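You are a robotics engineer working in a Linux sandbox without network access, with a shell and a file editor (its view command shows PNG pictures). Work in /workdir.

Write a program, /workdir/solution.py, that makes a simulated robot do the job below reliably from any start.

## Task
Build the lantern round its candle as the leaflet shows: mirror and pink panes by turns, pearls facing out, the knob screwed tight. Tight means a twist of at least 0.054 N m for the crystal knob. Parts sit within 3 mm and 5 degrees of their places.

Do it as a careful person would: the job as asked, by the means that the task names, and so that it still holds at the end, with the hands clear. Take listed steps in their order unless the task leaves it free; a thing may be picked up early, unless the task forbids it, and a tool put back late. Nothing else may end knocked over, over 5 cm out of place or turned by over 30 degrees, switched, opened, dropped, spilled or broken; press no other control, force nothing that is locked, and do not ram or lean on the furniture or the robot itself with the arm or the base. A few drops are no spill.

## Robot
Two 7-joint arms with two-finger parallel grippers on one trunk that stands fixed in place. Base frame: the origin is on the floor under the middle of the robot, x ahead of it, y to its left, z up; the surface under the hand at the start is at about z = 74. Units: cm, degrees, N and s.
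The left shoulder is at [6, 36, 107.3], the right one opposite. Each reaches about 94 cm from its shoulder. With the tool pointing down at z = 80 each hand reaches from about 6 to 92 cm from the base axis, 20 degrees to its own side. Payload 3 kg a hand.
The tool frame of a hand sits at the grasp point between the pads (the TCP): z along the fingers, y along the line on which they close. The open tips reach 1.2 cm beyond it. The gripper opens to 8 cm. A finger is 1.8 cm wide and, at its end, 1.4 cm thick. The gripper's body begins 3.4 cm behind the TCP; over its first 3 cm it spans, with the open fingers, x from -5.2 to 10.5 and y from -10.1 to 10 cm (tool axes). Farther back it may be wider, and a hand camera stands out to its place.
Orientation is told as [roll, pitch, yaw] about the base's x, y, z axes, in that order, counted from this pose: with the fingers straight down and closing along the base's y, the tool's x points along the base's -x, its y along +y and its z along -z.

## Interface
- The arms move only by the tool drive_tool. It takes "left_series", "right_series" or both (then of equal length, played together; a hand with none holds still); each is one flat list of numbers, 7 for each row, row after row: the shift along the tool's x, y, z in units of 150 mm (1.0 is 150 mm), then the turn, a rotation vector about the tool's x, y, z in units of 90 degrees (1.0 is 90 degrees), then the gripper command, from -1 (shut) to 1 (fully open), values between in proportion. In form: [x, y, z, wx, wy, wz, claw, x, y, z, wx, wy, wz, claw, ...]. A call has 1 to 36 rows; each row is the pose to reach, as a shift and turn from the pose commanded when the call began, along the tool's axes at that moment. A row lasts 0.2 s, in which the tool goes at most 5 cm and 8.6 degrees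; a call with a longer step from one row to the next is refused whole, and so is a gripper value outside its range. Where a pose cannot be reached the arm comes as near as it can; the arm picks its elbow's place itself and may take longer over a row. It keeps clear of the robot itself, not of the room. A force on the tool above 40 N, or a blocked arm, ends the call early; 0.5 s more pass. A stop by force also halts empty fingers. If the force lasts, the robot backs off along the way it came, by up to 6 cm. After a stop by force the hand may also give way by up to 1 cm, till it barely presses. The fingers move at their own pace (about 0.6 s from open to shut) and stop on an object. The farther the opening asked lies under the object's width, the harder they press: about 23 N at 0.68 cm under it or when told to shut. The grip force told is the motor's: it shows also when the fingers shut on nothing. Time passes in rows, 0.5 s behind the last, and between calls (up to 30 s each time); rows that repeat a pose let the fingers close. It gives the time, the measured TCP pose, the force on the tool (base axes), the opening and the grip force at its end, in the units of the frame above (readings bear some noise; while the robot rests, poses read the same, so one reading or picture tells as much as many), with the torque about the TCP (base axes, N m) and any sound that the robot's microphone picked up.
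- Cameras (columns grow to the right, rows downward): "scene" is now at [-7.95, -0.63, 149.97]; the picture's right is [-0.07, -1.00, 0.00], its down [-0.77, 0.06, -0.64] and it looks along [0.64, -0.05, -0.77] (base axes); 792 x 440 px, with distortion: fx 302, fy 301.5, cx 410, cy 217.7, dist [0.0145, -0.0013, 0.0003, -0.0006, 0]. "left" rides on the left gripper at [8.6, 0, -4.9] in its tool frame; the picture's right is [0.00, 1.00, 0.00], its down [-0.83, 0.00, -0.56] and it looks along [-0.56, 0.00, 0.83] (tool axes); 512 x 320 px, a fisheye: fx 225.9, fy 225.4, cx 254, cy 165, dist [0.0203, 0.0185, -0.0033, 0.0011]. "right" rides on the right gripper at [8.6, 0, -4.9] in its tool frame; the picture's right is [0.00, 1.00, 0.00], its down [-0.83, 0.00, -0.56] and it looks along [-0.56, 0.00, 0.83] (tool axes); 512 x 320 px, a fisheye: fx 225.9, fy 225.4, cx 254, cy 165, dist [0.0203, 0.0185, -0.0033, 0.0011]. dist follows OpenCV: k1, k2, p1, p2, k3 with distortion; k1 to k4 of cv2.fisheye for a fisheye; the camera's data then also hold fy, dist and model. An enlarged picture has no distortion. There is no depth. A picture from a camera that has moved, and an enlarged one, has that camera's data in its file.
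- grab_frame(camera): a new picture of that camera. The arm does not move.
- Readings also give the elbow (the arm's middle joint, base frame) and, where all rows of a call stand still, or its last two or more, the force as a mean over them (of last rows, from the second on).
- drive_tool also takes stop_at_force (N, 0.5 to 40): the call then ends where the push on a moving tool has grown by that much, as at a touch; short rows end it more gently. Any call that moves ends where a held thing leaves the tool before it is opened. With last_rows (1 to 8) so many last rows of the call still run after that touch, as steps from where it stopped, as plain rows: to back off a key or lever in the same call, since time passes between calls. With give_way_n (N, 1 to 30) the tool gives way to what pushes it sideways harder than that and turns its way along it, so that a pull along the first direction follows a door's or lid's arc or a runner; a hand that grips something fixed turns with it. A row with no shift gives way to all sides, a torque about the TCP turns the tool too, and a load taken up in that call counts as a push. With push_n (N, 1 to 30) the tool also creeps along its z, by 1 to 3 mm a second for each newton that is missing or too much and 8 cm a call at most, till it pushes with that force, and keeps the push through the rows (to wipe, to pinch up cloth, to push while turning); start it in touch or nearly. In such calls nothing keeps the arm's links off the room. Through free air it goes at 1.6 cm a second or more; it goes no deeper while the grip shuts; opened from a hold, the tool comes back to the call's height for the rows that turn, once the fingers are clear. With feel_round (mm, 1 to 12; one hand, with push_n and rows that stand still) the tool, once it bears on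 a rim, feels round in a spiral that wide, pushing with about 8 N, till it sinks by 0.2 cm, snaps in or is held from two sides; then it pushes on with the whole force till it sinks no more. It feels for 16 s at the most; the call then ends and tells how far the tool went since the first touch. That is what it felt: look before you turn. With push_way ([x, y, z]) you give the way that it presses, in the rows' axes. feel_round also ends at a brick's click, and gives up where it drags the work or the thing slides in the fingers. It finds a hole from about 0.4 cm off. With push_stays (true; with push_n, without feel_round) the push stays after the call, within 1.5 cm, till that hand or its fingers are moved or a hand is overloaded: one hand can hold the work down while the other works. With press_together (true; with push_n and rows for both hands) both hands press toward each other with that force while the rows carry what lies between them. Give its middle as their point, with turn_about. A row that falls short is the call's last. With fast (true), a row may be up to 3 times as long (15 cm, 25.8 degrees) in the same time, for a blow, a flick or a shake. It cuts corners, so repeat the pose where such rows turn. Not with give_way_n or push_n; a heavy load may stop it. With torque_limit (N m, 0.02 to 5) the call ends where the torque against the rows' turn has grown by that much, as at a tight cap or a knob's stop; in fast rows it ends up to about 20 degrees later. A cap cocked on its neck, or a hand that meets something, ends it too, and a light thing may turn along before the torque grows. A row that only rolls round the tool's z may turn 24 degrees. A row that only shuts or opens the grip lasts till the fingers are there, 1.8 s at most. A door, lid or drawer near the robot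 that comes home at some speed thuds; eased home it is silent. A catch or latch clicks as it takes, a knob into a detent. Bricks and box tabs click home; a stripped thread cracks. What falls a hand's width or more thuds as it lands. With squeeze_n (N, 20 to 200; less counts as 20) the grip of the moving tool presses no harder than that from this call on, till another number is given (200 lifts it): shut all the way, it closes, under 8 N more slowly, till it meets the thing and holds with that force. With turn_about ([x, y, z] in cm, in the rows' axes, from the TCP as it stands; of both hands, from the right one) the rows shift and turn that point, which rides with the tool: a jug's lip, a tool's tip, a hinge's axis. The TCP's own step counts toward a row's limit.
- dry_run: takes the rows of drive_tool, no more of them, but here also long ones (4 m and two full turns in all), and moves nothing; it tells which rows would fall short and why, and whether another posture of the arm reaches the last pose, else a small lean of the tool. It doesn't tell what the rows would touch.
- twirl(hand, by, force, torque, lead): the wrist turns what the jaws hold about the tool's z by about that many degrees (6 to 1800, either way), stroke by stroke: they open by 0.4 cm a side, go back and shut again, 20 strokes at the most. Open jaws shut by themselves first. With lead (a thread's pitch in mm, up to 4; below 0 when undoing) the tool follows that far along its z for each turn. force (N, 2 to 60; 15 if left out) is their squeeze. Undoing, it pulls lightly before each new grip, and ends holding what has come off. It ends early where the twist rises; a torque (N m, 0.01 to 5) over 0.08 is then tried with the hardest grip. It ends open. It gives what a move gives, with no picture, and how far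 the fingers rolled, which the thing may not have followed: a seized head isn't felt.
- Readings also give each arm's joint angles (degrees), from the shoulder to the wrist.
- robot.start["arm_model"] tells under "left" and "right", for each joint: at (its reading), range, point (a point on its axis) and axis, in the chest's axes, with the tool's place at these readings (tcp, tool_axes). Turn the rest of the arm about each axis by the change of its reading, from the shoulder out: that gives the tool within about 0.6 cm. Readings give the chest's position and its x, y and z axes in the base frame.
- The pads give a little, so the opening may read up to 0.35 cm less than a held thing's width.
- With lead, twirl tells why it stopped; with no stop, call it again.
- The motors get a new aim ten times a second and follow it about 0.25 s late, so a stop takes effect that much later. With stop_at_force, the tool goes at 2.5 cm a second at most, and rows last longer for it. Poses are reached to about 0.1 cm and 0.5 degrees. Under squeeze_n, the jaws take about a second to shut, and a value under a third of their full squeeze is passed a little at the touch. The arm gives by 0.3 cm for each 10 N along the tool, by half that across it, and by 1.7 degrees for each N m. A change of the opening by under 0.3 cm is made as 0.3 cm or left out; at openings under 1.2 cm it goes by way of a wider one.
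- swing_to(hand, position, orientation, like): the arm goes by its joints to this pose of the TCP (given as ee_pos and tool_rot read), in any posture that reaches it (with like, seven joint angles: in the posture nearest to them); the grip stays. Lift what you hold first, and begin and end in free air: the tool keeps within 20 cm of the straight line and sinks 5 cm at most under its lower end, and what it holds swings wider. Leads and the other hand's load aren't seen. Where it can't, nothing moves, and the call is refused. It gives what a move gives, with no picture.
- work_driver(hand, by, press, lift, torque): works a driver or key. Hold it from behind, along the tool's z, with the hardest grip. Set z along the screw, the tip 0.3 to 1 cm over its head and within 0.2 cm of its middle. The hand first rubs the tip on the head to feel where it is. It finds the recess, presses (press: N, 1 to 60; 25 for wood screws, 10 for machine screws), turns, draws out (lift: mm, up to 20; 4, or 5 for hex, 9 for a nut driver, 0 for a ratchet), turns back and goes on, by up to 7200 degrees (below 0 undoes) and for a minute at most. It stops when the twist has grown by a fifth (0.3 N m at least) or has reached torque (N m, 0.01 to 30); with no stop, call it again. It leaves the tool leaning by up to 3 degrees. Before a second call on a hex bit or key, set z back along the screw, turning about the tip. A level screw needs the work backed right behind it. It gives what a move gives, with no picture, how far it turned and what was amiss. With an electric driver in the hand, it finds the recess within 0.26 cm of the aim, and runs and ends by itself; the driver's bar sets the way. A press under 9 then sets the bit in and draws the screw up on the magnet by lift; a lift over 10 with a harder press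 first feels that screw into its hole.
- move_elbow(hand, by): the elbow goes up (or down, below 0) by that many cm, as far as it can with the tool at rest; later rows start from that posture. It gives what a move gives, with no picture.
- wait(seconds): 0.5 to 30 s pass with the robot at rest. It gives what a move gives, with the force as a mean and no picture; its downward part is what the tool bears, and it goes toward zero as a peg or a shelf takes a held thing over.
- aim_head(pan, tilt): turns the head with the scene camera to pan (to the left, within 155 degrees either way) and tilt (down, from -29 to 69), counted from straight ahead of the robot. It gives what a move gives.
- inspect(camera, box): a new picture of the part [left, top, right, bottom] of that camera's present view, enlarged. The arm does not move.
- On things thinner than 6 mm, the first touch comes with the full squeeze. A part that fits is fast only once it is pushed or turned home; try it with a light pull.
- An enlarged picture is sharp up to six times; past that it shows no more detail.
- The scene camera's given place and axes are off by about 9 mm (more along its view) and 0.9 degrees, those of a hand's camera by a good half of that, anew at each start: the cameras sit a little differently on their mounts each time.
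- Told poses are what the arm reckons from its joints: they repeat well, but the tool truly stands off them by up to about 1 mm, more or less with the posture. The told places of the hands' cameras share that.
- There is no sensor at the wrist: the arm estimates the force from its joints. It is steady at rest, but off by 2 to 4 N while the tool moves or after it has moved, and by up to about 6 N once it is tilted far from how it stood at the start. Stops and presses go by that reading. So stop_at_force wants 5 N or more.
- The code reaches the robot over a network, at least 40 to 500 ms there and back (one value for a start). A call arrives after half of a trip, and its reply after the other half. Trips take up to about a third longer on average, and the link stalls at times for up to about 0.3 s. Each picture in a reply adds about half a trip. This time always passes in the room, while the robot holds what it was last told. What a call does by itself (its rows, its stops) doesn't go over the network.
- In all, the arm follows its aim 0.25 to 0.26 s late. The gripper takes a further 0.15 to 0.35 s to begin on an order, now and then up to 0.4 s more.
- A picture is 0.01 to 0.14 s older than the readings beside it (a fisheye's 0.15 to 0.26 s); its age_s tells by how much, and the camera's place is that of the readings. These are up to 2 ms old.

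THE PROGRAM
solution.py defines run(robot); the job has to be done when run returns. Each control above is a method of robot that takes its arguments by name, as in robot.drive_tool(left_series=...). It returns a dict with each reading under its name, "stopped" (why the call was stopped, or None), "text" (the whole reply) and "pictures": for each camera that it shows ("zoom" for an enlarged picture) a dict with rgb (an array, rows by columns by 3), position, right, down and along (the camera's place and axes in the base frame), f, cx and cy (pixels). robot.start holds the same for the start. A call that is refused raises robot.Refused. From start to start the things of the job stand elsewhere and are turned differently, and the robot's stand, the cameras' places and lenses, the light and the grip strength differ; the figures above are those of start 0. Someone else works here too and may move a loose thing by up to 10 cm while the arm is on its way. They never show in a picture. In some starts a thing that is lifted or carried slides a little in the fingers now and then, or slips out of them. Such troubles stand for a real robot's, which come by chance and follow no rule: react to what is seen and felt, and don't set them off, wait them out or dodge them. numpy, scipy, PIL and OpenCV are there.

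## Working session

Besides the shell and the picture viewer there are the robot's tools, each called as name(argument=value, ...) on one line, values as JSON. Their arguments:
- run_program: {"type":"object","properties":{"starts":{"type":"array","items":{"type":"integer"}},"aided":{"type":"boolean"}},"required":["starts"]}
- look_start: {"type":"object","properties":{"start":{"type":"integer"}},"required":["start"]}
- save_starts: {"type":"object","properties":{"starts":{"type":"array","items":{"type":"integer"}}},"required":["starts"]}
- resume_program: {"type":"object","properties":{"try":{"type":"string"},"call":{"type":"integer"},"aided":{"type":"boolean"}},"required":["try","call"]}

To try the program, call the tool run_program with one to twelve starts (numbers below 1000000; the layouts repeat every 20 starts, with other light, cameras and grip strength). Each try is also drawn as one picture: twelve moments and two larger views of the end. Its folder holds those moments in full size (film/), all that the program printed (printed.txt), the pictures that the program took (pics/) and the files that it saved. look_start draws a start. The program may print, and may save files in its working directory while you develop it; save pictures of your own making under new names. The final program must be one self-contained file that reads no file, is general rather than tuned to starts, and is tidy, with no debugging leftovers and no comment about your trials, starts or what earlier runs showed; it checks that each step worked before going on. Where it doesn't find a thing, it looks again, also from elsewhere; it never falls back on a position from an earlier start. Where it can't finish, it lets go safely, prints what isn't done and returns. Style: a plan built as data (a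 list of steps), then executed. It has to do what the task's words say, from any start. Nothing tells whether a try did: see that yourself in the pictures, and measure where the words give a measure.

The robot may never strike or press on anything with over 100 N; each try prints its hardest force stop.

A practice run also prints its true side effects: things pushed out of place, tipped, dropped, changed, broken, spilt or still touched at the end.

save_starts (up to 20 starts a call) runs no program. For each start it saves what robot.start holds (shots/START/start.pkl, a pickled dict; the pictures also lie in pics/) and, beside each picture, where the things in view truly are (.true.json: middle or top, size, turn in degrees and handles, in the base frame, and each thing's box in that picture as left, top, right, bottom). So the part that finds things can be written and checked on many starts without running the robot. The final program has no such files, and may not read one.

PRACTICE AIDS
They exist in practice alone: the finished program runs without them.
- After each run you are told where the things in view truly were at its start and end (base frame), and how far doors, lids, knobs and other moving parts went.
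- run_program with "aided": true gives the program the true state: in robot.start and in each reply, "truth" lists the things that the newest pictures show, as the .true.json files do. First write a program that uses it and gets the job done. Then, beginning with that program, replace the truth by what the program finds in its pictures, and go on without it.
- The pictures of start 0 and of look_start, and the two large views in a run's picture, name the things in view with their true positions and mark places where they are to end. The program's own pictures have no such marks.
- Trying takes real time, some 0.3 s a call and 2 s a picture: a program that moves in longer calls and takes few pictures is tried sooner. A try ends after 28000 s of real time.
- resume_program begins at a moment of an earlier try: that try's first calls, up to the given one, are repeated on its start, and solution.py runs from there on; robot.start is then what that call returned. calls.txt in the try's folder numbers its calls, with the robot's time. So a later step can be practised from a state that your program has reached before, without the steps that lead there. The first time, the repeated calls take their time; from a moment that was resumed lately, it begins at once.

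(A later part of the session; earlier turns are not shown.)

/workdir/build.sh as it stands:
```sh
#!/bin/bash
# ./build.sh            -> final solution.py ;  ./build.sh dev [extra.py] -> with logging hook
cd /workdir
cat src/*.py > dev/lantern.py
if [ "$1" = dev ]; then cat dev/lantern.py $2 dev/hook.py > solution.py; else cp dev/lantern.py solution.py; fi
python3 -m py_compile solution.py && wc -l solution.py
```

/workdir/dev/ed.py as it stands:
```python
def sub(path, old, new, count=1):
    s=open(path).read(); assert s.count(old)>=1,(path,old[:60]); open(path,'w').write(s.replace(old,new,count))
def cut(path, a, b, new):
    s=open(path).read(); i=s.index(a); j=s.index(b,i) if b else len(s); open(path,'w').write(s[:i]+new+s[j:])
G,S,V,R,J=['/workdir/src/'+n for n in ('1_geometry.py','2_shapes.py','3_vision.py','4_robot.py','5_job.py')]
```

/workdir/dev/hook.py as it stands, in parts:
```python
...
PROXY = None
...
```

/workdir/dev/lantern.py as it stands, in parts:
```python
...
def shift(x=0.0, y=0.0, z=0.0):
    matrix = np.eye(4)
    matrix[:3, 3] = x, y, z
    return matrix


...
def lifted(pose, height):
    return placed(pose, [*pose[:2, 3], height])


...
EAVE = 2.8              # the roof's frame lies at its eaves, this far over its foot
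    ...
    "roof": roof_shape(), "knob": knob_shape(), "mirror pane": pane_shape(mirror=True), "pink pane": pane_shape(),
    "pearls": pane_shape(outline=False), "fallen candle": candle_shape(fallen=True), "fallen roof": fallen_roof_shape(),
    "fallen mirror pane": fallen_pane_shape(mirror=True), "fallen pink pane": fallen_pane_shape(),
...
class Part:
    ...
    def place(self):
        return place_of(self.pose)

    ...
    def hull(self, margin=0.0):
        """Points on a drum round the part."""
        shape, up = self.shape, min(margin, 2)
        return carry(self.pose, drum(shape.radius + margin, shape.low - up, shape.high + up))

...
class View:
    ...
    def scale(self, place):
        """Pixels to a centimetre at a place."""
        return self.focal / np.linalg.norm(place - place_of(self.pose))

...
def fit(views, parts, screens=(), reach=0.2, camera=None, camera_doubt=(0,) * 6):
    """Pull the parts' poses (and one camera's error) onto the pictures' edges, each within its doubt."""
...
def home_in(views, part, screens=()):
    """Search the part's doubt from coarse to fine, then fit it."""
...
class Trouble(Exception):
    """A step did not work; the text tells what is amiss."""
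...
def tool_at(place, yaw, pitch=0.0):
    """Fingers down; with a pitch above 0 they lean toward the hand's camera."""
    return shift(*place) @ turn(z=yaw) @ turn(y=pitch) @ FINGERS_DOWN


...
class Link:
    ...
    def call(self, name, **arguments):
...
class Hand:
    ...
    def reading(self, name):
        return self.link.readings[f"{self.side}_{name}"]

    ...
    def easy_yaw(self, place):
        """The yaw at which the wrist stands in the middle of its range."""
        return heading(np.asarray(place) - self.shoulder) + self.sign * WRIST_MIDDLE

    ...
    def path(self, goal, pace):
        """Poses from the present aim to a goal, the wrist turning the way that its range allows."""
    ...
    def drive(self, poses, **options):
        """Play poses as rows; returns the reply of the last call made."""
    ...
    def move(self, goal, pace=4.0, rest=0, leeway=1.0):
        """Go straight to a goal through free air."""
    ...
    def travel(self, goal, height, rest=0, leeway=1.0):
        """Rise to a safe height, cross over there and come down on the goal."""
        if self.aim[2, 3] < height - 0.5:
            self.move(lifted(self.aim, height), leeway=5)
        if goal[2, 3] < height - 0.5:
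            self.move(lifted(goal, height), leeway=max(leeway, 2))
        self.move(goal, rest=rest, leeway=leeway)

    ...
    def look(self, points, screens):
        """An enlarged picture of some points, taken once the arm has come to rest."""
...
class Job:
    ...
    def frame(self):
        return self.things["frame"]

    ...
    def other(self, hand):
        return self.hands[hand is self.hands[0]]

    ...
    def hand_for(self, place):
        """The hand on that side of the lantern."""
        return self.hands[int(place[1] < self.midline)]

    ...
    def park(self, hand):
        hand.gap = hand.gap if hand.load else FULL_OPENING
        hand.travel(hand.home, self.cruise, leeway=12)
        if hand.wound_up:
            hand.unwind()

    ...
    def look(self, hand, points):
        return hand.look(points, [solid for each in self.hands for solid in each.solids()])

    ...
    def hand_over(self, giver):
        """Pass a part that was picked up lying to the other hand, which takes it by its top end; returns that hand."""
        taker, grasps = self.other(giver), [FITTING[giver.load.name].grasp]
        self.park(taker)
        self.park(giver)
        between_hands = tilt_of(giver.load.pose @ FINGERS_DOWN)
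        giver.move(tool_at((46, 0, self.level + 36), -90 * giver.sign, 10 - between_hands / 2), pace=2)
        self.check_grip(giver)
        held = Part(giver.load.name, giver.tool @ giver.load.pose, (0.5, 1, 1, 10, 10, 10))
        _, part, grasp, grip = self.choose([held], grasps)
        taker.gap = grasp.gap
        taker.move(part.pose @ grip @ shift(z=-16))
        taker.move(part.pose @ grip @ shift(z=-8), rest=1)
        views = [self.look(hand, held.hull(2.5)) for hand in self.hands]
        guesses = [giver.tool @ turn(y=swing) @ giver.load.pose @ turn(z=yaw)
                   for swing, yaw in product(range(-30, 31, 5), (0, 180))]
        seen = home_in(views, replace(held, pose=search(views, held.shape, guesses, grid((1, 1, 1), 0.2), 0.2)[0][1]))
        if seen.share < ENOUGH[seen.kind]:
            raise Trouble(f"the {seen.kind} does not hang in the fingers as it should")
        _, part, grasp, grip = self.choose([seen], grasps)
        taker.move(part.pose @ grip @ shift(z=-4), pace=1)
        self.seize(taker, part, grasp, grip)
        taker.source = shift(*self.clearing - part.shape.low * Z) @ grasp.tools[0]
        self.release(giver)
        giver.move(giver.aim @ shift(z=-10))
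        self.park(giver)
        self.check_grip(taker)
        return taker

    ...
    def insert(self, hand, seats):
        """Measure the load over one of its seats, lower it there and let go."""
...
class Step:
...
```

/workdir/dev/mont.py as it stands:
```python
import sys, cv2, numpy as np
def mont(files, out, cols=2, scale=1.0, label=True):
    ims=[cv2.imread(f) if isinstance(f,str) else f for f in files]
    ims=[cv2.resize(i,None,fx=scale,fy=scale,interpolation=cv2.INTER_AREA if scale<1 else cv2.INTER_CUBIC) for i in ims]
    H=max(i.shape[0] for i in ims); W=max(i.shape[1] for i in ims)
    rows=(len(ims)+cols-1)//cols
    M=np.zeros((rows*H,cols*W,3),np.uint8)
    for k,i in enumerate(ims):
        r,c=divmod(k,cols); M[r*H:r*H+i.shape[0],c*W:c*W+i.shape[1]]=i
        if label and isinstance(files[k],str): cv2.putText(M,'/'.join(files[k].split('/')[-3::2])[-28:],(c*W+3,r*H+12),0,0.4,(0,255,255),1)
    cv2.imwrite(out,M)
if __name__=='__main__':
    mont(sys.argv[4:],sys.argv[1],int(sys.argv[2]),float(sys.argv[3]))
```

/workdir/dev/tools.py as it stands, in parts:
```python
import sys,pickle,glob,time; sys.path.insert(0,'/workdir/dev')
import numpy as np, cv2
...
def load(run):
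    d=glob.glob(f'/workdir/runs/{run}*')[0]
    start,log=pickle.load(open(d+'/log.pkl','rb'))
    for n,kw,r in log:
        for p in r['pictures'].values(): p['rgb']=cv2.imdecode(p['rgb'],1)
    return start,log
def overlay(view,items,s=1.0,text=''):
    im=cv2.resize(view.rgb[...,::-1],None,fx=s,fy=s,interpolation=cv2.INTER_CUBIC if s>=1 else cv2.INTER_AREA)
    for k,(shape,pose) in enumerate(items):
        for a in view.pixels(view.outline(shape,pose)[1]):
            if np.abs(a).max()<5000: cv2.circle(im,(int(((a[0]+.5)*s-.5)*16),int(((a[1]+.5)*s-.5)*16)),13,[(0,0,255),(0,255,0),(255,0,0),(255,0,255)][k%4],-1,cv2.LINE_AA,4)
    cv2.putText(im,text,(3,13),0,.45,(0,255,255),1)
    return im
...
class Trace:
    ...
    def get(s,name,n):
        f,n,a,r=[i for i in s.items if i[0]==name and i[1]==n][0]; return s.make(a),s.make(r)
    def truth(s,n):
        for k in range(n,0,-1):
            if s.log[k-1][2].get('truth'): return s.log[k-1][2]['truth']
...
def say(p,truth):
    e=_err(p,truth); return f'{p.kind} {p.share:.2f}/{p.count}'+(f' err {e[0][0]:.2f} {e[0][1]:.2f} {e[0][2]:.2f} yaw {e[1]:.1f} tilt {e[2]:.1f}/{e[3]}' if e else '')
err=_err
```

View /workdir/runs/035_start184/film.png

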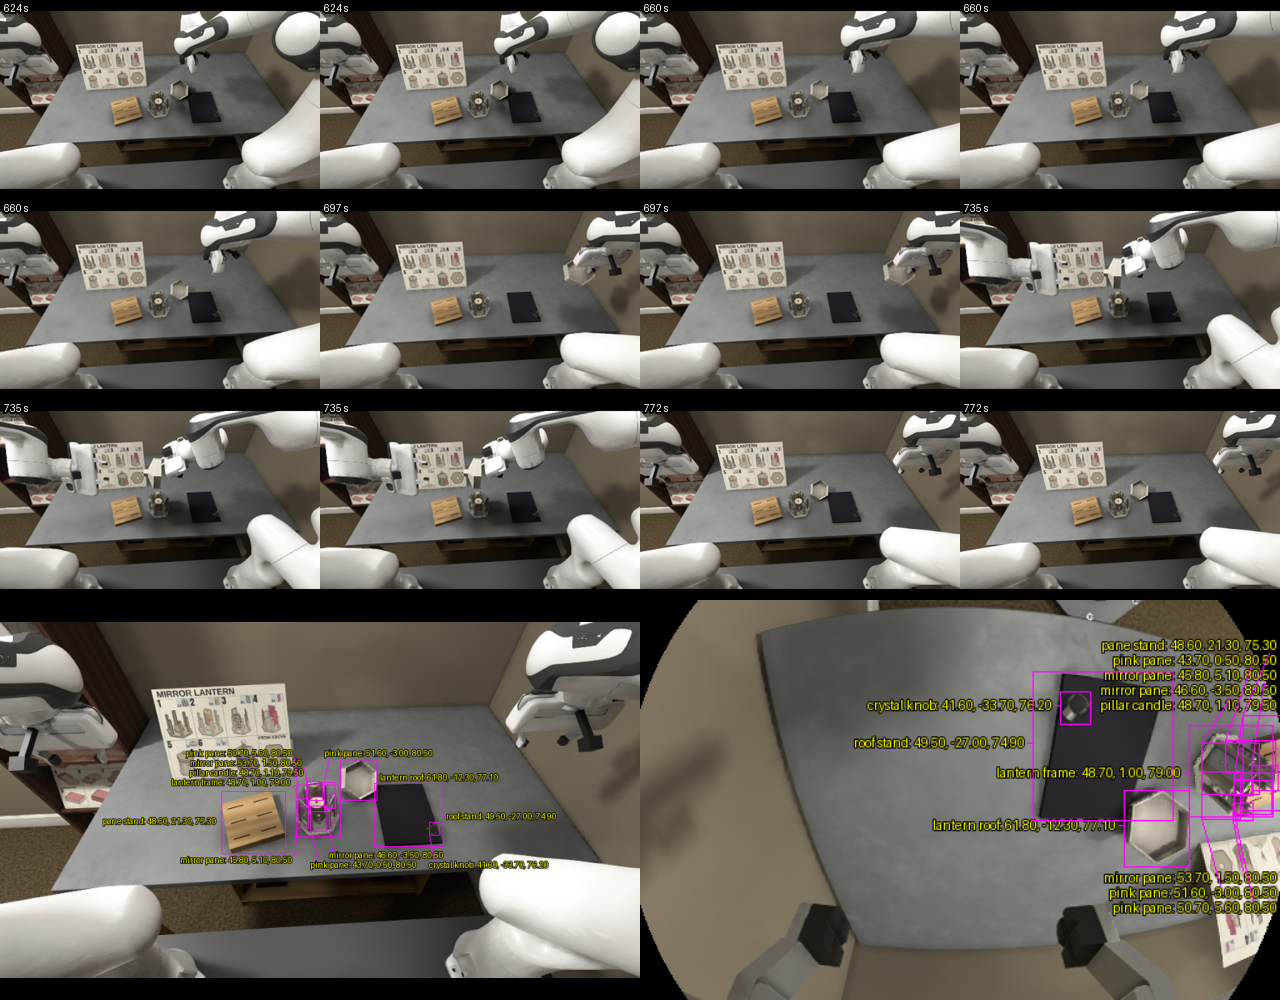

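```bash
cd /workdir && cat > dev/roofho.py <<'EOF'
import sys; sys.path.insert(0,'/workdir/dev')
from tools import *
T=Trace(sys.argv[1]); ims=[]
for n in map(int,sys.argv[2:]):
    a,r=T.get('home_in',n); views,part=a[:2]; truth=T.truth(n)
    print('was',say(r,truth))
    for kind in ('roof','fallen roof'):
        for k,v in enumerate(views):
            p=fit([v],[replace(r,kind=kind,doubt=(0,)*6)])[0]; q=home_in([v],replace(part,kind=kind)); print(n,kind,v.camera.name,f'{p.share:.2f}/{p.count}', say(q,truth), f'{v.scale(r.place):.0f}px/cm')
        print(n,kind,'both',say(home_in(views,replace(part,kind=kind)),truth))
    ims.append(np.hstack([cv2.resize(overlay(v,[(r.shape,r.pose)],1.3),(666,666)) for v in views]))
cv2.imwrite('m.png',np.vstack(ims))
EOF
python3 dev/roofho.py 035_start184 44 56
```

```text
was roof 0.50/236 err -0.12 0.20 0.10 yaw -1.0 tilt 87.3/84
44 roof left 0.46/212 roof 0.80/212 err -0.11 0.17 -0.07 yaw 0.3 tilt 84.4/84 16px/cm
44 roof right 0.88/24 roof 0.96/26 err -0.04 1.13 0.76 yaw 1.6 tilt 77.9/84 9px/cm
44 roof both roof 0.50/236 err -0.12 0.20 0.10 yaw -1.0 tilt 87.3/84
44 fallen roof left 0.48/144 fallen roof 0.76/144 err -0.11 0.16 -0.06 yaw -179.6 tilt 84.3/84 16px/cm
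44 fallen roof right 0.40/110 fallen roof 0.85/102 err -0.04 -0.21 0.25 yaw 178.5 tilt 85.5/84 9px/cm
44 fallen roof both fallen roof 0.53/250 err -0.09 -0.03 0.16 yaw -179.1 tilt 84.9/84
was roof 0.56/241 err -0.10 0.03 -0.10 yaw -6.3 tilt 87.6/85
56 roof left 0.53/209 roof 0.83/212 err -0.13 0.25 -0.08 yaw 0.1 tilt 84.4/85 16px/cm
56 roof right 0.75/32 roof 0.86/42 err -0.28 1.60 0.67 yaw 0.0 tilt 78.8/85 9px/cm
56 roof both roof 0.56/241 err -0.10 0.03 -0.10 yaw -6.3 tilt 87.6/85
56 fallen roof left 0.45/144 fallen roof 0.82/144 err -0.12 0.23 -0.08 yaw 0.3 tilt 84.3/85 16px/cm
56 fallen roof right 0.52/105 fallen roof 0.78/102 err -0.04 -0.15 0.23 yaw -1.8 tilt 85.4/85 9px/cm
56 fallen roof both fallen roof 0.55/245 err -0.11 0.05 0.13 yaw 0.8 tilt 84.9/85
```

View /workdir/m.png

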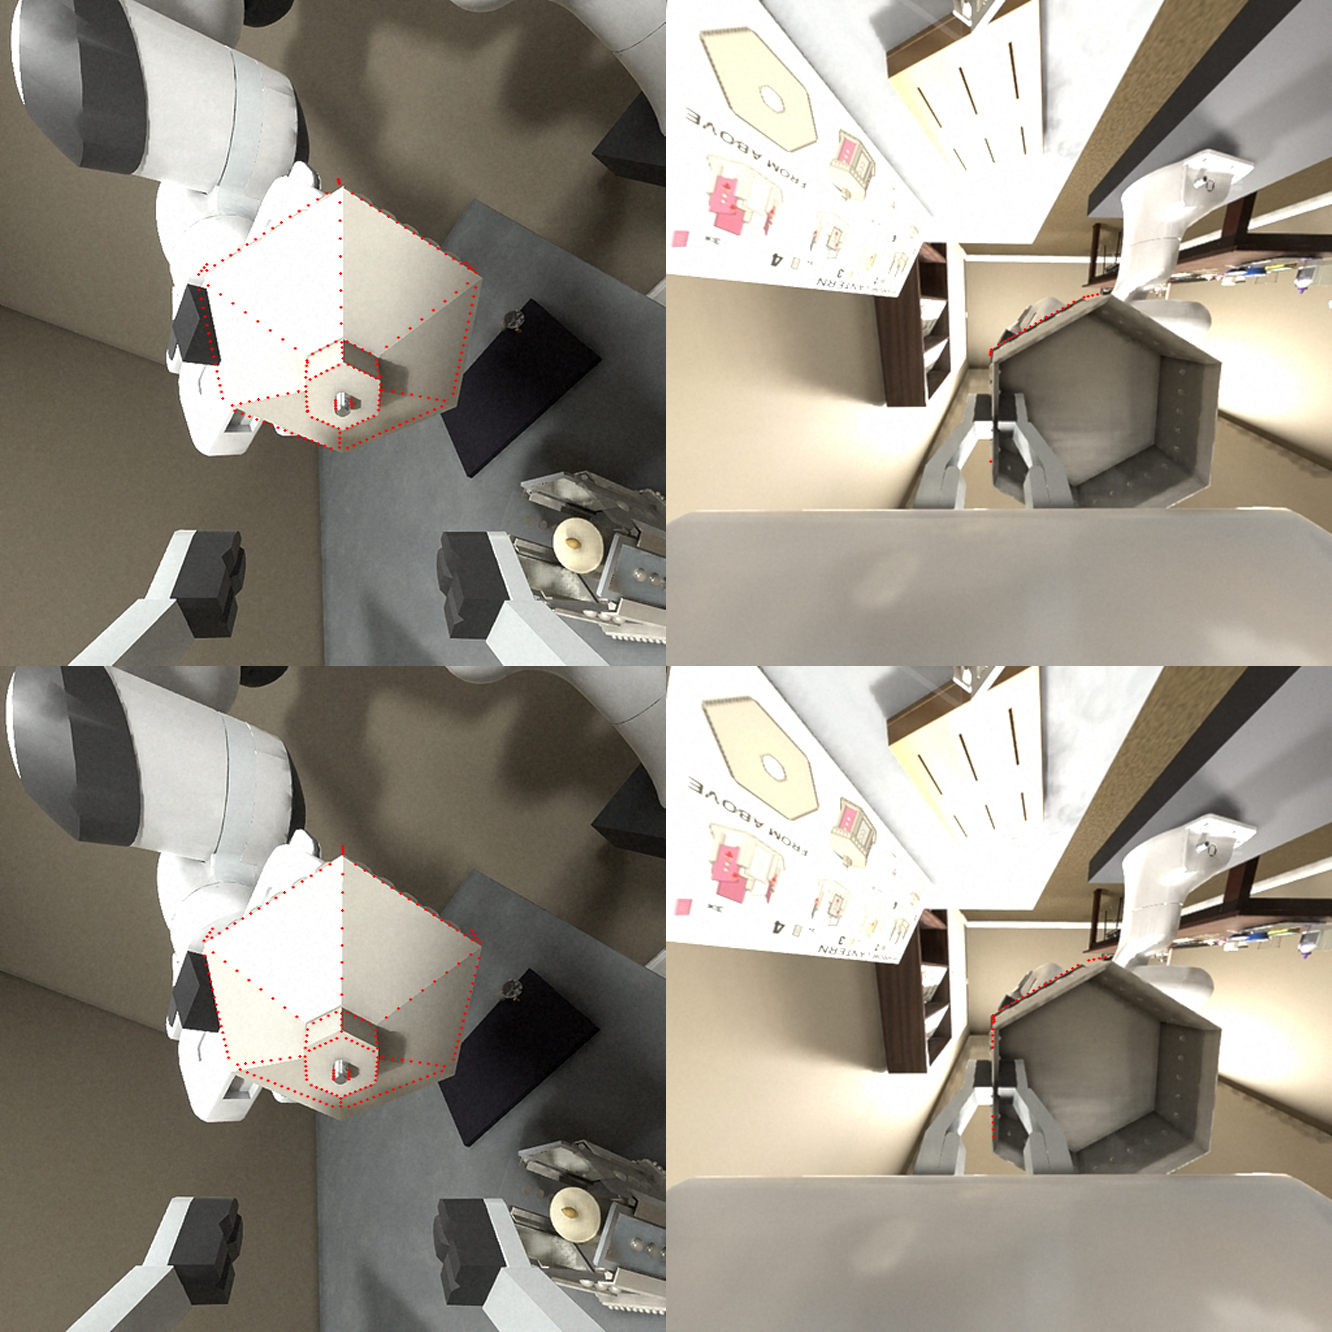

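```bash
cd /workdir && python3 - <<'EOF'
import sys; sys.path.insert(0,'dev')
from ed import *
sub(J,'''        views = [self.look(hand, held.hull(2.5)) for hand in self.hands]
''','''        watchers = [taker] if held.kind == "roof" else self.hands       # of the roof, the giver sees only the hollow
        views = [self.look(hand, held.hull(2.5)) for hand in watchers]
''')
EOF
cat dev/trace.py dev/x_roofresume.py > /tmp/x.py; ./build.sh dev /tmp/x.py
```

```text
1851 solution.py
```

resume_program(try="033_start184", call=345, aided=true)

```text
start 184: the program ran to its end; ended at 1218 s after 228 calls; force stops 0; side effects: none; picture: runs/036_start184/film.png
truly, at the start (base frame, cm): lantern frame middle [48.7, 1.0, 79.0], turned 96.0 degrees; pillar candle middle [44.3, -23.8, 79.3], turned 17.0 degrees; mirror pane middle [52.9, 26.8, 79.9], turned -72.0 degrees; pink pane middle [55.3, 19.2, 79.9], turned -72.0 degrees; mirror pane middle [47.2, 25.0, 79.9], turned -72.0 degrees; pink pane middle [49.6, 17.4, 79.9], turned -72.0 degrees; mirror pane middle [41.5, 23.2, 79.9], turned -72.0 degrees; pink pane middle [43.9, 15.6, 79.9], turned -72.0 degrees; lantern roof middle [58.3, -17.5, 78.5], turned 35.0 degrees; crystal knob middle [41.6, -33.7, 76.2], turned -33.0 degrees; lantern leaflet middle [78.6, 30.7, 87.3], turned -88.0 degrees; pane stand middle [48.6, 21.3, 75.3], turned -72.0 degrees; roof stand middle [49.5, -27.0, 74.9], turned -90.0 degrees
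truly, at the end (base frame, cm): lantern frame middle [48.6, 1.0, 79.0], turned 94.0 degrees; pillar candle middle [48.7, 1.0, 79.5], turned 50.0 degrees; mirror pane middle [53.6, 1.2, 80.5], turned 94.0 degrees; pink pane middle [51.4, -3.2, 80.5], turned 33.0 degrees; mirror pane middle [46.5, -3.5, 80.5], turned -26.0 degrees; pink pane middle [50.9, 5.5, 80.5], turned 154.0 degrees; mirror pane middle [45.9, 5.1, 80.5], turned -146.0 degrees; pink pane middle [43.7, 0.6, 80.5], turned -86.0 degrees; lantern roof middle [48.6, 1.0, 87.0], turned -85.0 degrees; crystal knob middle [48.6, 1.0, 91.9], turned 87.0 degrees; roof stand middle [49.5, -27.0, 74.9], turned -90.0 degrees; pane stand middle [48.6, 21.3, 75.3], turned -72.0 degrees
```

```bash
cd /workdir; cut -c1-250 runs/036_start184/out.txt | head -24
```

```text
   [8] scan 0.7s: roof 0.19@61,-13 0.18@61,-13 0.18@61,-13
   [14] identify 1.8s: roof 0.23/440 err -1.11 -0.66 1.74 yaw -0.2 tilt 10.8/138
   [20] identify 1.8s: roof 0.11/446 err -10.91 -7.67 0.79 yaw -0.9 tilt 5.1/138
   [20] scan 1.1s: fallen roof 0.52@61,-13 0.50@61,-13 0.49@61,-13
   [26] identify 1.9s: fallen roof 0.72/310 err -0.06 0.00 0.24 yaw -179.5 tilt 137.9/138
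   [31] home_in 0.3s: fallen roof 0.73/146 err 0.00 -0.16 0.21 yaw -179.5 tilt 140.0/138
   [33] feel right x1 short 0.06 (enough 0.30) at [ 64.52 -16.36  81.31] t 689.2
SEIZED right fallen roof 0.29 [-18.3, -5.9, 57.3] [16.1, 31.9, 0.7, 119.7, -41.5, 15.8, -0.8]
   [43] home_in 0.1s: roof 0.80/212 err -0.09 0.19 -0.04 yaw 0.3 tilt 84.1/84
   [45] feel left x1 short 0.07 (enough 0.30) at [ 40.32   5.74 110.48] t 717.1
SEIZED left roof 2.75 [-83.2, 30.0, 3.3] [19.4, -20.3, 0.7, 154.7, 100.1, 71.8, -14.7]
   [58] fit_pair 1.4s: frame 0.78/708 err -0.12 0.05 0.12 yaw -0.2 tilt 0.0/0 | roof 0.73/358 err -0.06 0.01 0.08 yaw -0.4 tilt 0.4/0
   [60] feel left x1 short 0.46 (enough 0.64) at [48.63  1.   89.83] t 751.9
   [69] home_in 0.4s: roof 0.85/426 err -0.12 0.05 0.17 yaw -0.2 tilt 0.1/0
STEP put the roof on True
   [76] scan 4.0s: knob 0.43@41,-34 0.37@41,-34 0.17@44,-35
   [82] identify 1.0s: knob 0.98/160 err -0.04 0.02 0.25 yaw 0.9 tilt 80.0/80
   [89] scan 1.7s: mat 0.56@50,-27 0.56@50,-27 0.32@46,-31
   [95] identify 0.9s: mat 0.90/334 err -0.06 0.02 0.06 yaw 0.2 tilt 0.0/0
   [99] home_in 0.2s: knob 0.94/81 err -0.07 -0.02 0.25 yaw 0.7 tilt 80.0/80
   [101] feel right x1 short 0.05 (enough 0.30) at [ 41.15 -33.42  77.27] t 831.3
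SEIZED right knob 2.66 [0.0, -0.1, -32.4] [-2.8, 14.7, 3.4, 161.8, -14.0, 3.6, 46.9]
   [108] feel right x2 short 0.50 (enough 0.50) at [ 56.99 -30.91  77.28] t 844.7
   [117] scan 3.6s: knob 0.47@57,-31 0.45@57,-31 0.45@57,-31
```

View /workdir/runs/036_start184/film.png

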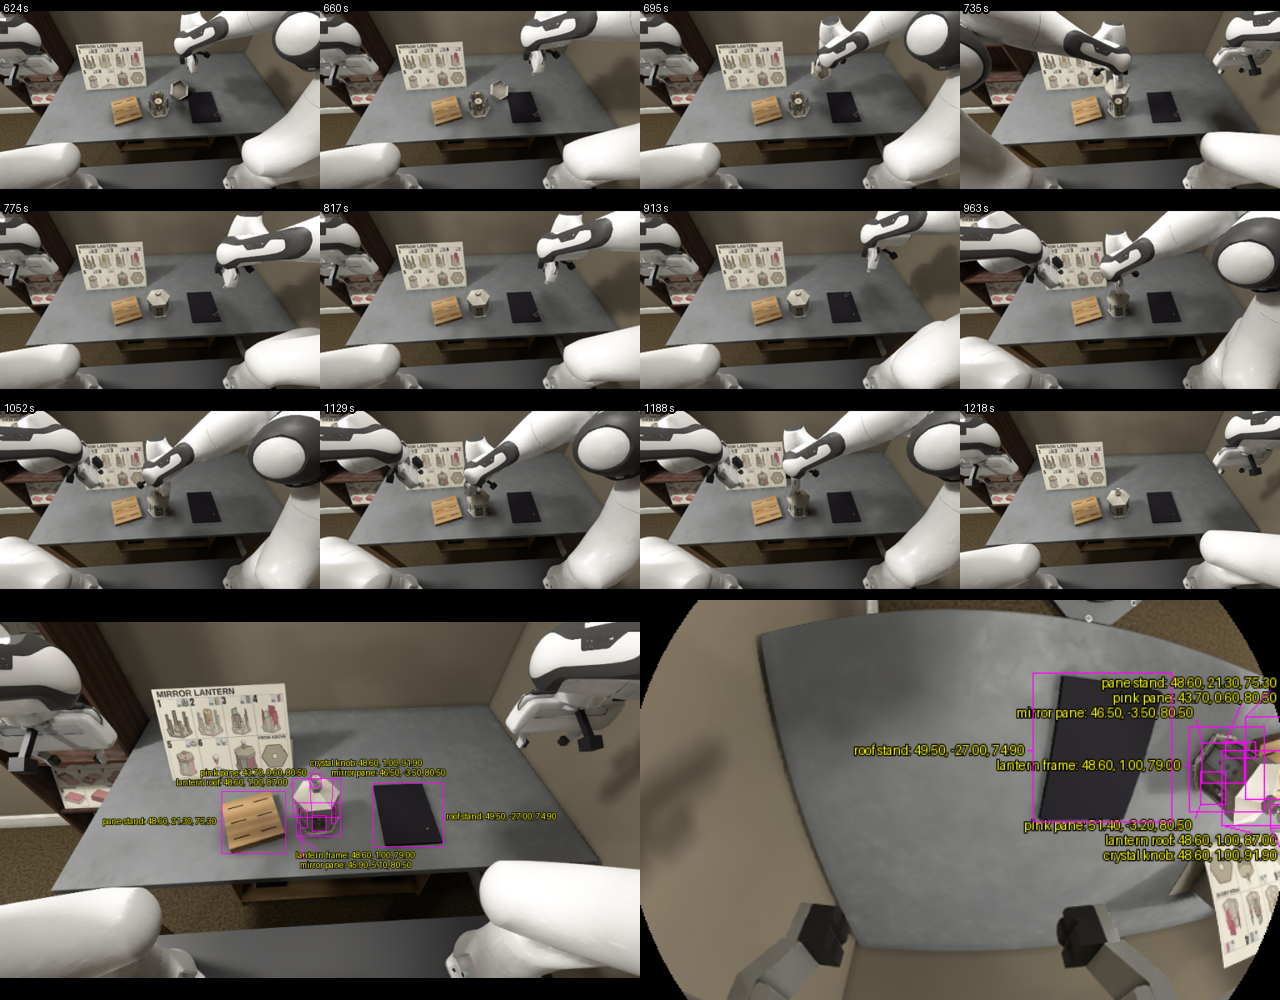

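```bash
cd /workdir && cat > dev/x_roofflip.py <<'EOF'


# ================= experiment: drop the roof several times, to practise the recovery (frame without panes)
ROOF_LEVEL = 10.2
_insert, _DROPS = Job.insert, ['tilted', 'plain', 'tilted']
def _insert2(job, hand, seats):
    if not _DROPS: return _insert(job, hand, seats)
    how = _DROPS.pop(0)
    rng = np.random.default_rng(int(abs(job.frame.place[0]) * 1000) + PROXY.n)
    home = _HOME[0]
    job.park(job.other(hand))
    if how == 'plain':
        hand.travel(tool_at(home + [rng.uniform(-2, 2), rng.uniform(-2, 2), rng.uniform(11, 18)], hand.easy_yaw(home) + hand.sign * 45), job.cruise, leeway=4)
    else:
        near = hand is job.hand_for(home)
        spot = np.array([home[0] + rng.uniform(-3, 3), home[1] + rng.uniform(-4, 4), 88 if near else 96])
        hand.travel(tool_at(spot, -hand.sign * rng.uniform(70, 100), -rng.uniform(92, 104)), job.cruise + 6, leeway=8)
    hand.gap = 8; hand.drive([hand.aim, hand.aim @ shift(z=-2), hand.aim @ shift(z=-5)] + [hand.aim @ shift(z=-8)] * 3); hand.link.call('wait', seconds=2)
    hand.aim = hand.tool; hand.move(lifted(hand.aim, job.cruise + 4), leeway=8); hand.load = None; job.leads['roof'] = home + 0
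    job.park(hand)
    print('DROP', how, hand.side, [(o['centre'], o['yaw'], o['tilt']) for o in PROXY.truth or () if o['name'] in ('lantern roof', 'roof stand', 'lantern frame')])
    raise Trouble('let fall for practice')
Job.insert = _insert2
_HOME = []
_seize = Job.seize
def _seize2(job, hand, part, *a):
    if not _HOME: _HOME.append(part.place - EAVE * Z)
    _seize(job, hand, part, *a); print('SEIZED', hand.side, hand.load.kind, hand.opening, hand.reading('tool_rot'), hand.reading('joint angles'))
Job.seize = _seize2
_places = Job.places_to_look
Job.places_to_look = lambda job, name: __import__('itertools').islice(_places(job, name), 3)
PLAN = PLAN[:3] + [Step('see the stand', Job.read_stand), Step('see the candle', Job.find, ('candle',)), Step('put the roof on', Job.fit_roof, (), 7), PLAN[-1]]
EOF
cat dev/trace.py dev/x_roofflip.py > /tmp/x.py; ./build.sh dev /tmp/x.py
```

```text
1860 solution.py
```

run_program(starts=[160,161,162,163,165,166,167,168], aided=true)

```text
start 160: the program ran to its end; ended at 492 s after 277 calls; force stops 0; side effects: none; picture: runs/037_start160/film.png
truly, at the start (base frame, cm): lantern frame middle [57.9, -9.0, 79.0], turned -22.0 degrees; pillar candle middle [43.4, -28.9, 79.3], turned -86.0 degrees; mirror pane middle [53.5, 18.3, 79.9], turned -112.0 degrees; pink pane middle [50.5, 10.9, 79.9], turned -112.0 degrees; mirror pane middle [48.0, 20.6, 79.9], turned -112.0 degrees; pink pane middle [44.9, 13.2, 79.9], turned -112.0 degrees; mirror pane middle [42.4, 22.9, 79.9], turned -112.0 degrees; pink pane middle [39.4, 15.5, 79.9], turned -112.0 degrees; lantern roof middle [57.1, -26.7, 78.8], turned -14.0 degrees; crystal knob middle [43.5, -40.8, 76.2], turned 44.0 degrees; roof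 stand middle [51.2, -32.3, 74.9], turned -86.0 degrees; pane stand middle [46.6, 16.8, 75.3], turned -112.0 degrees; lantern leaflet middle [85.4, 15.9, 87.3], turned -77.0 degrees
truly, at the end (base frame, cm): lantern frame middle [57.9, -9.0, 79.0], turned -22.0 degrees; pillar candle middle [43.4, -28.9, 79.3], turned -86.0 degrees; mirror pane middle [53.5, 18.3, 79.9], turned -112.0 degrees; pink pane middle [50.5, 10.9, 79.9], turned -112.0 degrees; mirror pane middle [48.0, 20.6, 79.9], turned -112.0 degrees; pink pane middle [44.9, 13.2, 79.9], turned -112.0 degrees; mirror pane middle [42.4, 22.9, 79.9], turned -112.0 degrees; pink pane middle [39.4, 15.5, 79.9], turned -112.0 degrees; lantern roof middle [57.9, -9.0, 85.2], turned 38.0 degrees; crystal knob middle [43.5, -40.8, 76.2], turned 44.0 degrees; roof stand middle [51.2, -32.3, 74.9], turned -86.0 degrees

start 161: the program ran to its end; ended at 533 s after 293 calls; force stops 0; side effects: none; picture: runs/037_start161/film.png
truly, at the start (base frame, cm): lantern frame middle [61.2, -2.4, 79.0], turned 3.0 degrees; pillar candle middle [50.3, -23.0, 79.3], turned -91.0 degrees; mirror pane middle [60.1, 21.5, 79.9], turned -95.0 degrees; pink pane middle [59.4, 13.5, 79.9], turned -95.0 degrees; mirror pane middle [54.1, 22.0, 79.9], turned -95.0 degrees; pink pane middle [53.4, 14.0, 79.9], turned -95.0 degrees; mirror pane middle [48.1, 22.5, 79.9], turned -95.0 degrees; pink pane middle [47.4, 14.5, 79.9], turned -95.0 degrees; lantern roof middle [61.2, -20.5, 78.8], turned -96.0 degrees; crystal knob middle [48.8, -32.4, 76.2], turned -64.0 degrees; roof stand middle [57.8, -27.1, 74.9], turned -91.0 degrees; pane stand middle [53.9, 18.0, 75.3], turned -95.0 degrees
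truly, at the end (base frame, cm): lantern frame middle [61.2, -2.4, 79.0], turned 3.0 degrees; pillar candle middle [50.5, -24.0, 79.3], turned -91.0 degrees; mirror pane middle [60.1, 21.5, 79.9], turned -95.0 degrees; pink pane middle [59.4, 13.5, 79.9], turned -95.0 degrees; mirror pane middle [54.1, 22.0, 79.9], turned -95.0 degrees; pink pane middle [53.4, 14.0, 79.9], turned -95.0 degrees; mirror pane middle [48.1, 22.5, 79.9], turned -95.0 degrees; pink pane middle [47.4, 14.5, 79.9], turned -95.0 degrees; lantern roof middle [61.1, -2.5, 85.2], turned 63.0 degrees; crystal knob middle [48.8, -33.7, 76.2], turned -65.0 degrees; roof stand middle [58.0, -28.8, 74.9], turned -91.0 degrees

start 162: the program ran to its end; ended at 369 s after 220 calls; force stops 0; side effects: none; picture: runs/037_start162/film.png
truly, at the start (base frame, cm): lantern frame middle [48.9, -9.6, 79.0], turned 160.0 degrees; pillar candle middle [43.1, -39.5, 79.3], turned -74.0 degrees; mirror pane middle [51.8, 15.6, 79.9], turned -92.0 degrees; pink pane middle [51.5, 7.6, 79.9], turned -92.0 degrees; mirror pane middle [45.8, 15.9, 79.9], turned -92.0 degrees; pink pane middle [45.5, 7.9, 79.9], turned -92.0 degrees; mirror pane middle [39.8, 16.1, 79.9], turned -92.0 degrees; pink pane middle [39.6, 8.1, 79.9], turned -92.0 degrees; lantern roof middle [56.9, -35.9, 78.8], turned 2.0 degrees; crystal knob middle [46.8, -44.5, 76.2], turned -163.0 degrees; lantern leaflet middle [84.7, 12.5, 87.3], turned -100.0 degrees; roof stand middle [51.4, -41.3, 74.9], turned -74.0 degrees; pane stand middle [45.9, 11.9, 75.3], turned -92.0 degrees
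truly, at the end (base frame, cm): lantern frame middle [48.9, -9.6, 79.0], turned 160.0 degrees; pillar candle middle [43.1, -39.5, 79.3], turned -74.0 degrees; mirror pane middle [51.8, 15.6, 79.9], turned -92.0 degrees; pink pane middle [51.5, 7.6, 79.9], turned -92.0 degrees; mirror pane middle [45.8, 15.9, 79.9], turned -92.0 degrees; pink pane middle [45.5, 7.9, 79.9], turned -92.0 degrees; mirror pane middle [39.8, 16.1, 79.9], turned -92.0 degrees; pink pane middle [39.6, 8.1, 79.9], turned -92.0 degrees; lantern roof middle [56.4, -27.0, 77.1], turned 110.0 degrees; crystal knob middle [46.8, -44.5, 76.2], turned -163.0 degrees; roof stand middle [51.4, -41.3, 74.9], turned -74.0 degrees; pane stand middle [45.9, 11.9, 75.3], turned -92.0 degrees

start 163: the program ran to its end; ended at 530 s after 295 calls; force stops 0; side effects: none; picture: runs/037_start163/film.png
truly, at the start (base frame, cm): lantern frame middle [59.0, 2.7, 79.0], turned -115.0 degrees; pillar candle middle [52.8, -19.4, 79.3], turned -7.0 degrees; mirror pane middle [62.9, 32.6, 79.9], turned -78.0 degrees; pink pane middle [64.5, 24.7, 79.9], turned -78.0 degrees; mirror pane middle [57.0, 31.3, 79.9], turned -78.0 degrees; pink pane middle [58.7, 23.5, 79.9], turned -78.0 degrees; mirror pane middle [51.1, 30.1, 79.9], turned -78.0 degrees; pink pane middle [52.8, 22.2, 79.9], turned -78.0 degrees; lantern roof middle [65.3, -18.7, 78.8], turned -29.0 degrees; crystal knob middle [48.7, -28.1, 76.2], turned -45.0 degrees; pane stand middle [58.0, 27.4, 75.3], turned -78.0 degrees; roof stand middle [57.8, -22.6, 74.9], turned -92.0 degrees
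truly, at the end (base frame, cm): lantern frame middle [59.0, 2.7, 79.0], turned -115.0 degrees; pillar candle middle [52.8, -19.4, 79.3], turned -7.0 degrees; mirror pane middle [62.9, 32.6, 79.9], turned -78.0 degrees; pink pane middle [64.5, 24.7, 79.9], turned -78.0 degrees; mirror pane middle [57.0, 31.3, 79.9], turned -78.0 degrees; pink pane middle [58.7, 23.5, 79.9], turned -78.0 degrees; mirror pane middle [51.1, 30.1, 79.9], turned -78.0 degrees; pink pane middle [52.8, 22.2, 79.9], turned -78.0 degrees; lantern roof middle [59.1, 2.7, 85.2], turned -175.0 degrees; crystal knob middle [48.7, -28.1, 76.2], turned -45.0 degrees; pane stand middle [58.0, 27.4, 75.3], turned -78.0 degrees

start 165: the program ran to its end; ended at 517 s after 271 calls; force stops 0; side effects: none; picture: runs/037_start165/film.png
truly, at the start (base frame, cm): lantern frame middle [58.9, -2.7, 79.0], turned 177.0 degrees; pillar candle middle [52.6, -21.2, 79.3], turned -117.0 degrees; mirror pane middle [60.3, 28.4, 79.9], turned -63.0 degrees; pink pane middle [63.9, 21.3, 79.9], turned -63.0 degrees; mirror pane middle [54.9, 25.7, 79.9], turned -63.0 degrees; pink pane middle [58.6, 18.6, 79.9], turned -63.0 degrees; mirror pane middle [49.6, 23.0, 79.9], turned -63.0 degrees; pink pane middle [53.2, 15.8, 79.9], turned -63.0 degrees; lantern roof middle [68.0, -23.9, 78.7], turned 3.0 degrees; crystal knob middle [50.6, -31.9, 76.8], turned -98.0 degrees; pane stand middle [56.9, 22.2, 75.3], turned -63.0 degrees; roof stand middle [58.7, -28.0, 74.9], turned -98.0 degrees; lantern leaflet middle [94.0, 25.6, 87.3], turned -94.0 degrees
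truly, at the end (base frame, cm): lantern frame middle [58.9, -2.7, 79.0], turned 177.0 degrees; pillar candle middle [52.4, -22.7, 79.3], turned -118.0 degrees; mirror pane middle [60.3, 28.4, 79.9], turned -63.0 degrees; pink pane middle [63.9, 21.3, 79.9], turned -63.0 degrees; mirror pane middle [54.9, 25.7, 79.9], turned -63.0 degrees; pink pane middle [58.6, 18.6, 79.9], turned -63.0 degrees; mirror pane middle [49.6, 23.0, 79.9], turned -63.0 degrees; pink pane middle [53.2, 15.8, 79.9], turned -63.0 degrees; lantern roof middle [58.9, -2.7, 85.2], turned -62.0 degrees; crystal knob middle [50.1, -33.8, 76.8], turned -99.0 degrees; roof stand middle [58.3, -30.0, 74.9], turned -99.0 degrees

start 166: the program ran to its end; ended at 428 s after 226 calls; force stops 0; side effects: none; picture: runs/037_start166/film.png
truly, at the start (base frame, cm): lantern frame middle [67.7, 7.7, 79.0], turned -136.0 degrees; pillar candle middle [52.7, -12.1, 79.3], turned -92.0 degrees; mirror pane middle [63.2, 38.3, 79.9], turned -91.0 degrees; pink pane middle [63.0, 30.3, 79.9], turned -91.0 degrees; mirror pane middle [57.2, 38.4, 79.9], turned -91.0 degrees; pink pane middle [57.0, 30.4, 79.9], turned -91.0 degrees; mirror pane middle [51.2, 38.5, 79.9], turned -91.0 degrees; pink pane middle [51.0, 30.5, 79.9], turned -91.0 degrees; lantern roof middle [67.1, -13.3, 78.8], turned 141.0 degrees; crystal knob middle [52.3, -18.5, 76.2], turned -19.0 degrees; pane stand middle [57.3, 34.4, 75.3], turned -91.0 degrees; roof stand middle [60.1, -16.4, 74.9], turned -92.0 degrees
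truly, at the end (base frame, cm): lantern frame middle [67.7, 7.7, 79.0], turned -136.0 degrees; pillar candle middle [52.7, -12.1, 79.3], turned -92.0 degrees; mirror pane middle [63.2, 38.3, 79.9], turned -91.0 degrees; pink pane middle [63.0, 30.3, 79.9], turned -91.0 degrees; mirror pane middle [57.2, 38.4, 79.9], turned -91.0 degrees; pink pane middle [57.0, 30.4, 79.9], turned -91.0 degrees; mirror pane middle [51.2, 38.5, 79.9], turned -91.0 degrees; pink pane middle [51.0, 30.5, 79.9], turned -91.0 degrees; lantern roof middle [67.2, -15.7, 78.1], turned 15.0 degrees; crystal knob middle [52.3, -18.5, 76.2], turned -19.0 degrees; roof stand middle [60.1, -16.4, 74.9], turned -92.0 degrees; pane stand middle [57.3, 34.4, 75.3], turned -91.0 degrees

start 167: the program ran to its end; ended at 586 s after 282 calls; force stops 0; side effects: none; picture: runs/037_start167/film.png
truly, at the start (base frame, cm): lantern frame middle [51.3, 1.3, 79.0], turned 117.0 degrees; pillar candle middle [36.5, -18.3, 79.3], turned -89.0 degrees; mirror pane middle [48.5, 28.4, 79.9], turned -109.0 degrees; pink pane middle [45.8, 20.9, 79.9], turned -109.0 degrees; mirror pane middle [42.8, 30.4, 79.9], turned -109.0 degrees; pink pane middle [40.2, 22.9, 79.9], turned -109.0 degrees; mirror pane middle [37.1, 32.4, 79.9], turned -109.0 degrees; pink pane middle [34.5, 24.8, 79.9], turned -109.0 degrees; lantern roof middle [53.1, -17.0, 78.7], turned -15.0 degrees; crystal knob middle [40.9, -24.0, 76.2], turned 173.0 degrees; pane stand middle [41.7, 26.6, 75.3], turned -109.0 degrees; roof stand middle [44.0, -22.1, 74.9], turned -89.0 degrees; lantern leaflet middle [78.7, 20.9, 87.3], turned -88.0 degrees
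truly, at the end (base frame, cm): lantern frame middle [51.3, 1.3, 79.0], turned 117.0 degrees; pillar candle middle [36.5, -18.3, 79.3], turned -89.0 degrees; mirror pane middle [48.5, 28.4, 79.9], turned -109.0 degrees; pink pane middle [45.8, 20.9, 79.9], turned -109.0 degrees; mirror pane middle [42.8, 30.4, 79.9], turned -109.0 degrees; pink pane middle [40.2, 22.9, 79.9], turned -109.0 degrees; mirror pane middle [37.1, 32.4, 79.9], turned -109.0 degrees; pink pane middle [34.5, 24.8, 79.9], turned -109.0 degrees; lantern roof middle [51.4, 1.4, 85.2], turned -123.0 degrees; crystal knob middle [40.9, -24.0, 76.2], turned 173.0 degrees; pane stand middle [41.7, 26.6, 75.3], turned -109.0 degrees; roof stand middle [44.0, -22.1, 74.9], turned -89.0 degrees

start 168: the program ran to its end; ended at 508 s after 262 calls; force stops 0; side effects: none; picture: runs/037_start168/film.png
truly, at the start (base frame, cm): lantern frame middle [58.3, -8.0, 79.0], turned 108.0 degrees; pillar candle middle [50.8, -28.7, 79.3], turned -86.0 degrees; mirror pane middle [63.4, 15.4, 79.9], turned -98.0 degrees; pink pane middle [62.3, 7.5, 79.9], turned -98.0 degrees; mirror pane middle [57.5, 16.2, 79.9], turned -98.0 degrees; pink pane middle [56.4, 8.3, 79.9], turned -98.0 degrees; mirror pane middle [51.6, 17.1, 79.9], turned -98.0 degrees; pink pane middle [50.5, 9.1, 79.9], turned -98.0 degrees; lantern roof middle [65.1, -38.3, 78.8], turned -37.0 degrees; crystal knob middle [52.3, -39.8, 76.2], turned 170.0 degrees; pane stand middle [57.1, 12.2, 75.3], turned -98.0 degrees; roof stand middle [58.6, -32.2, 74.9], turned -86.0 degrees; lantern leaflet middle [89.8, 12.5, 87.3], turned -78.0 degrees
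truly, at the end (base frame, cm): lantern frame middle [58.3, -8.0, 79.0], turned 108.0 degrees; pillar candle middle [50.8, -28.7, 79.3], turned -85.0 degrees; mirror pane middle [63.4, 15.4, 79.9], turned -98.0 degrees; pink pane middle [62.3, 7.5, 79.9], turned -98.0 degrees; mirror pane middle [57.5, 16.2, 79.9], turned -98.0 degrees; pink pane middle [56.4, 8.3, 79.9], turned -98.0 degrees; mirror pane middle [51.6, 17.1, 79.9], turned -98.0 degrees; pink pane middle [50.5, 9.1, 79.9], turned -98.0 degrees; lantern roof middle [58.3, -8.0, 85.2], turned -132.0 degrees; crystal knob middle [52.3, -39.7, 76.2], turned 170.0 degrees; roof stand middle [58.6, -32.1, 74.9], turned -86.0 degrees
```

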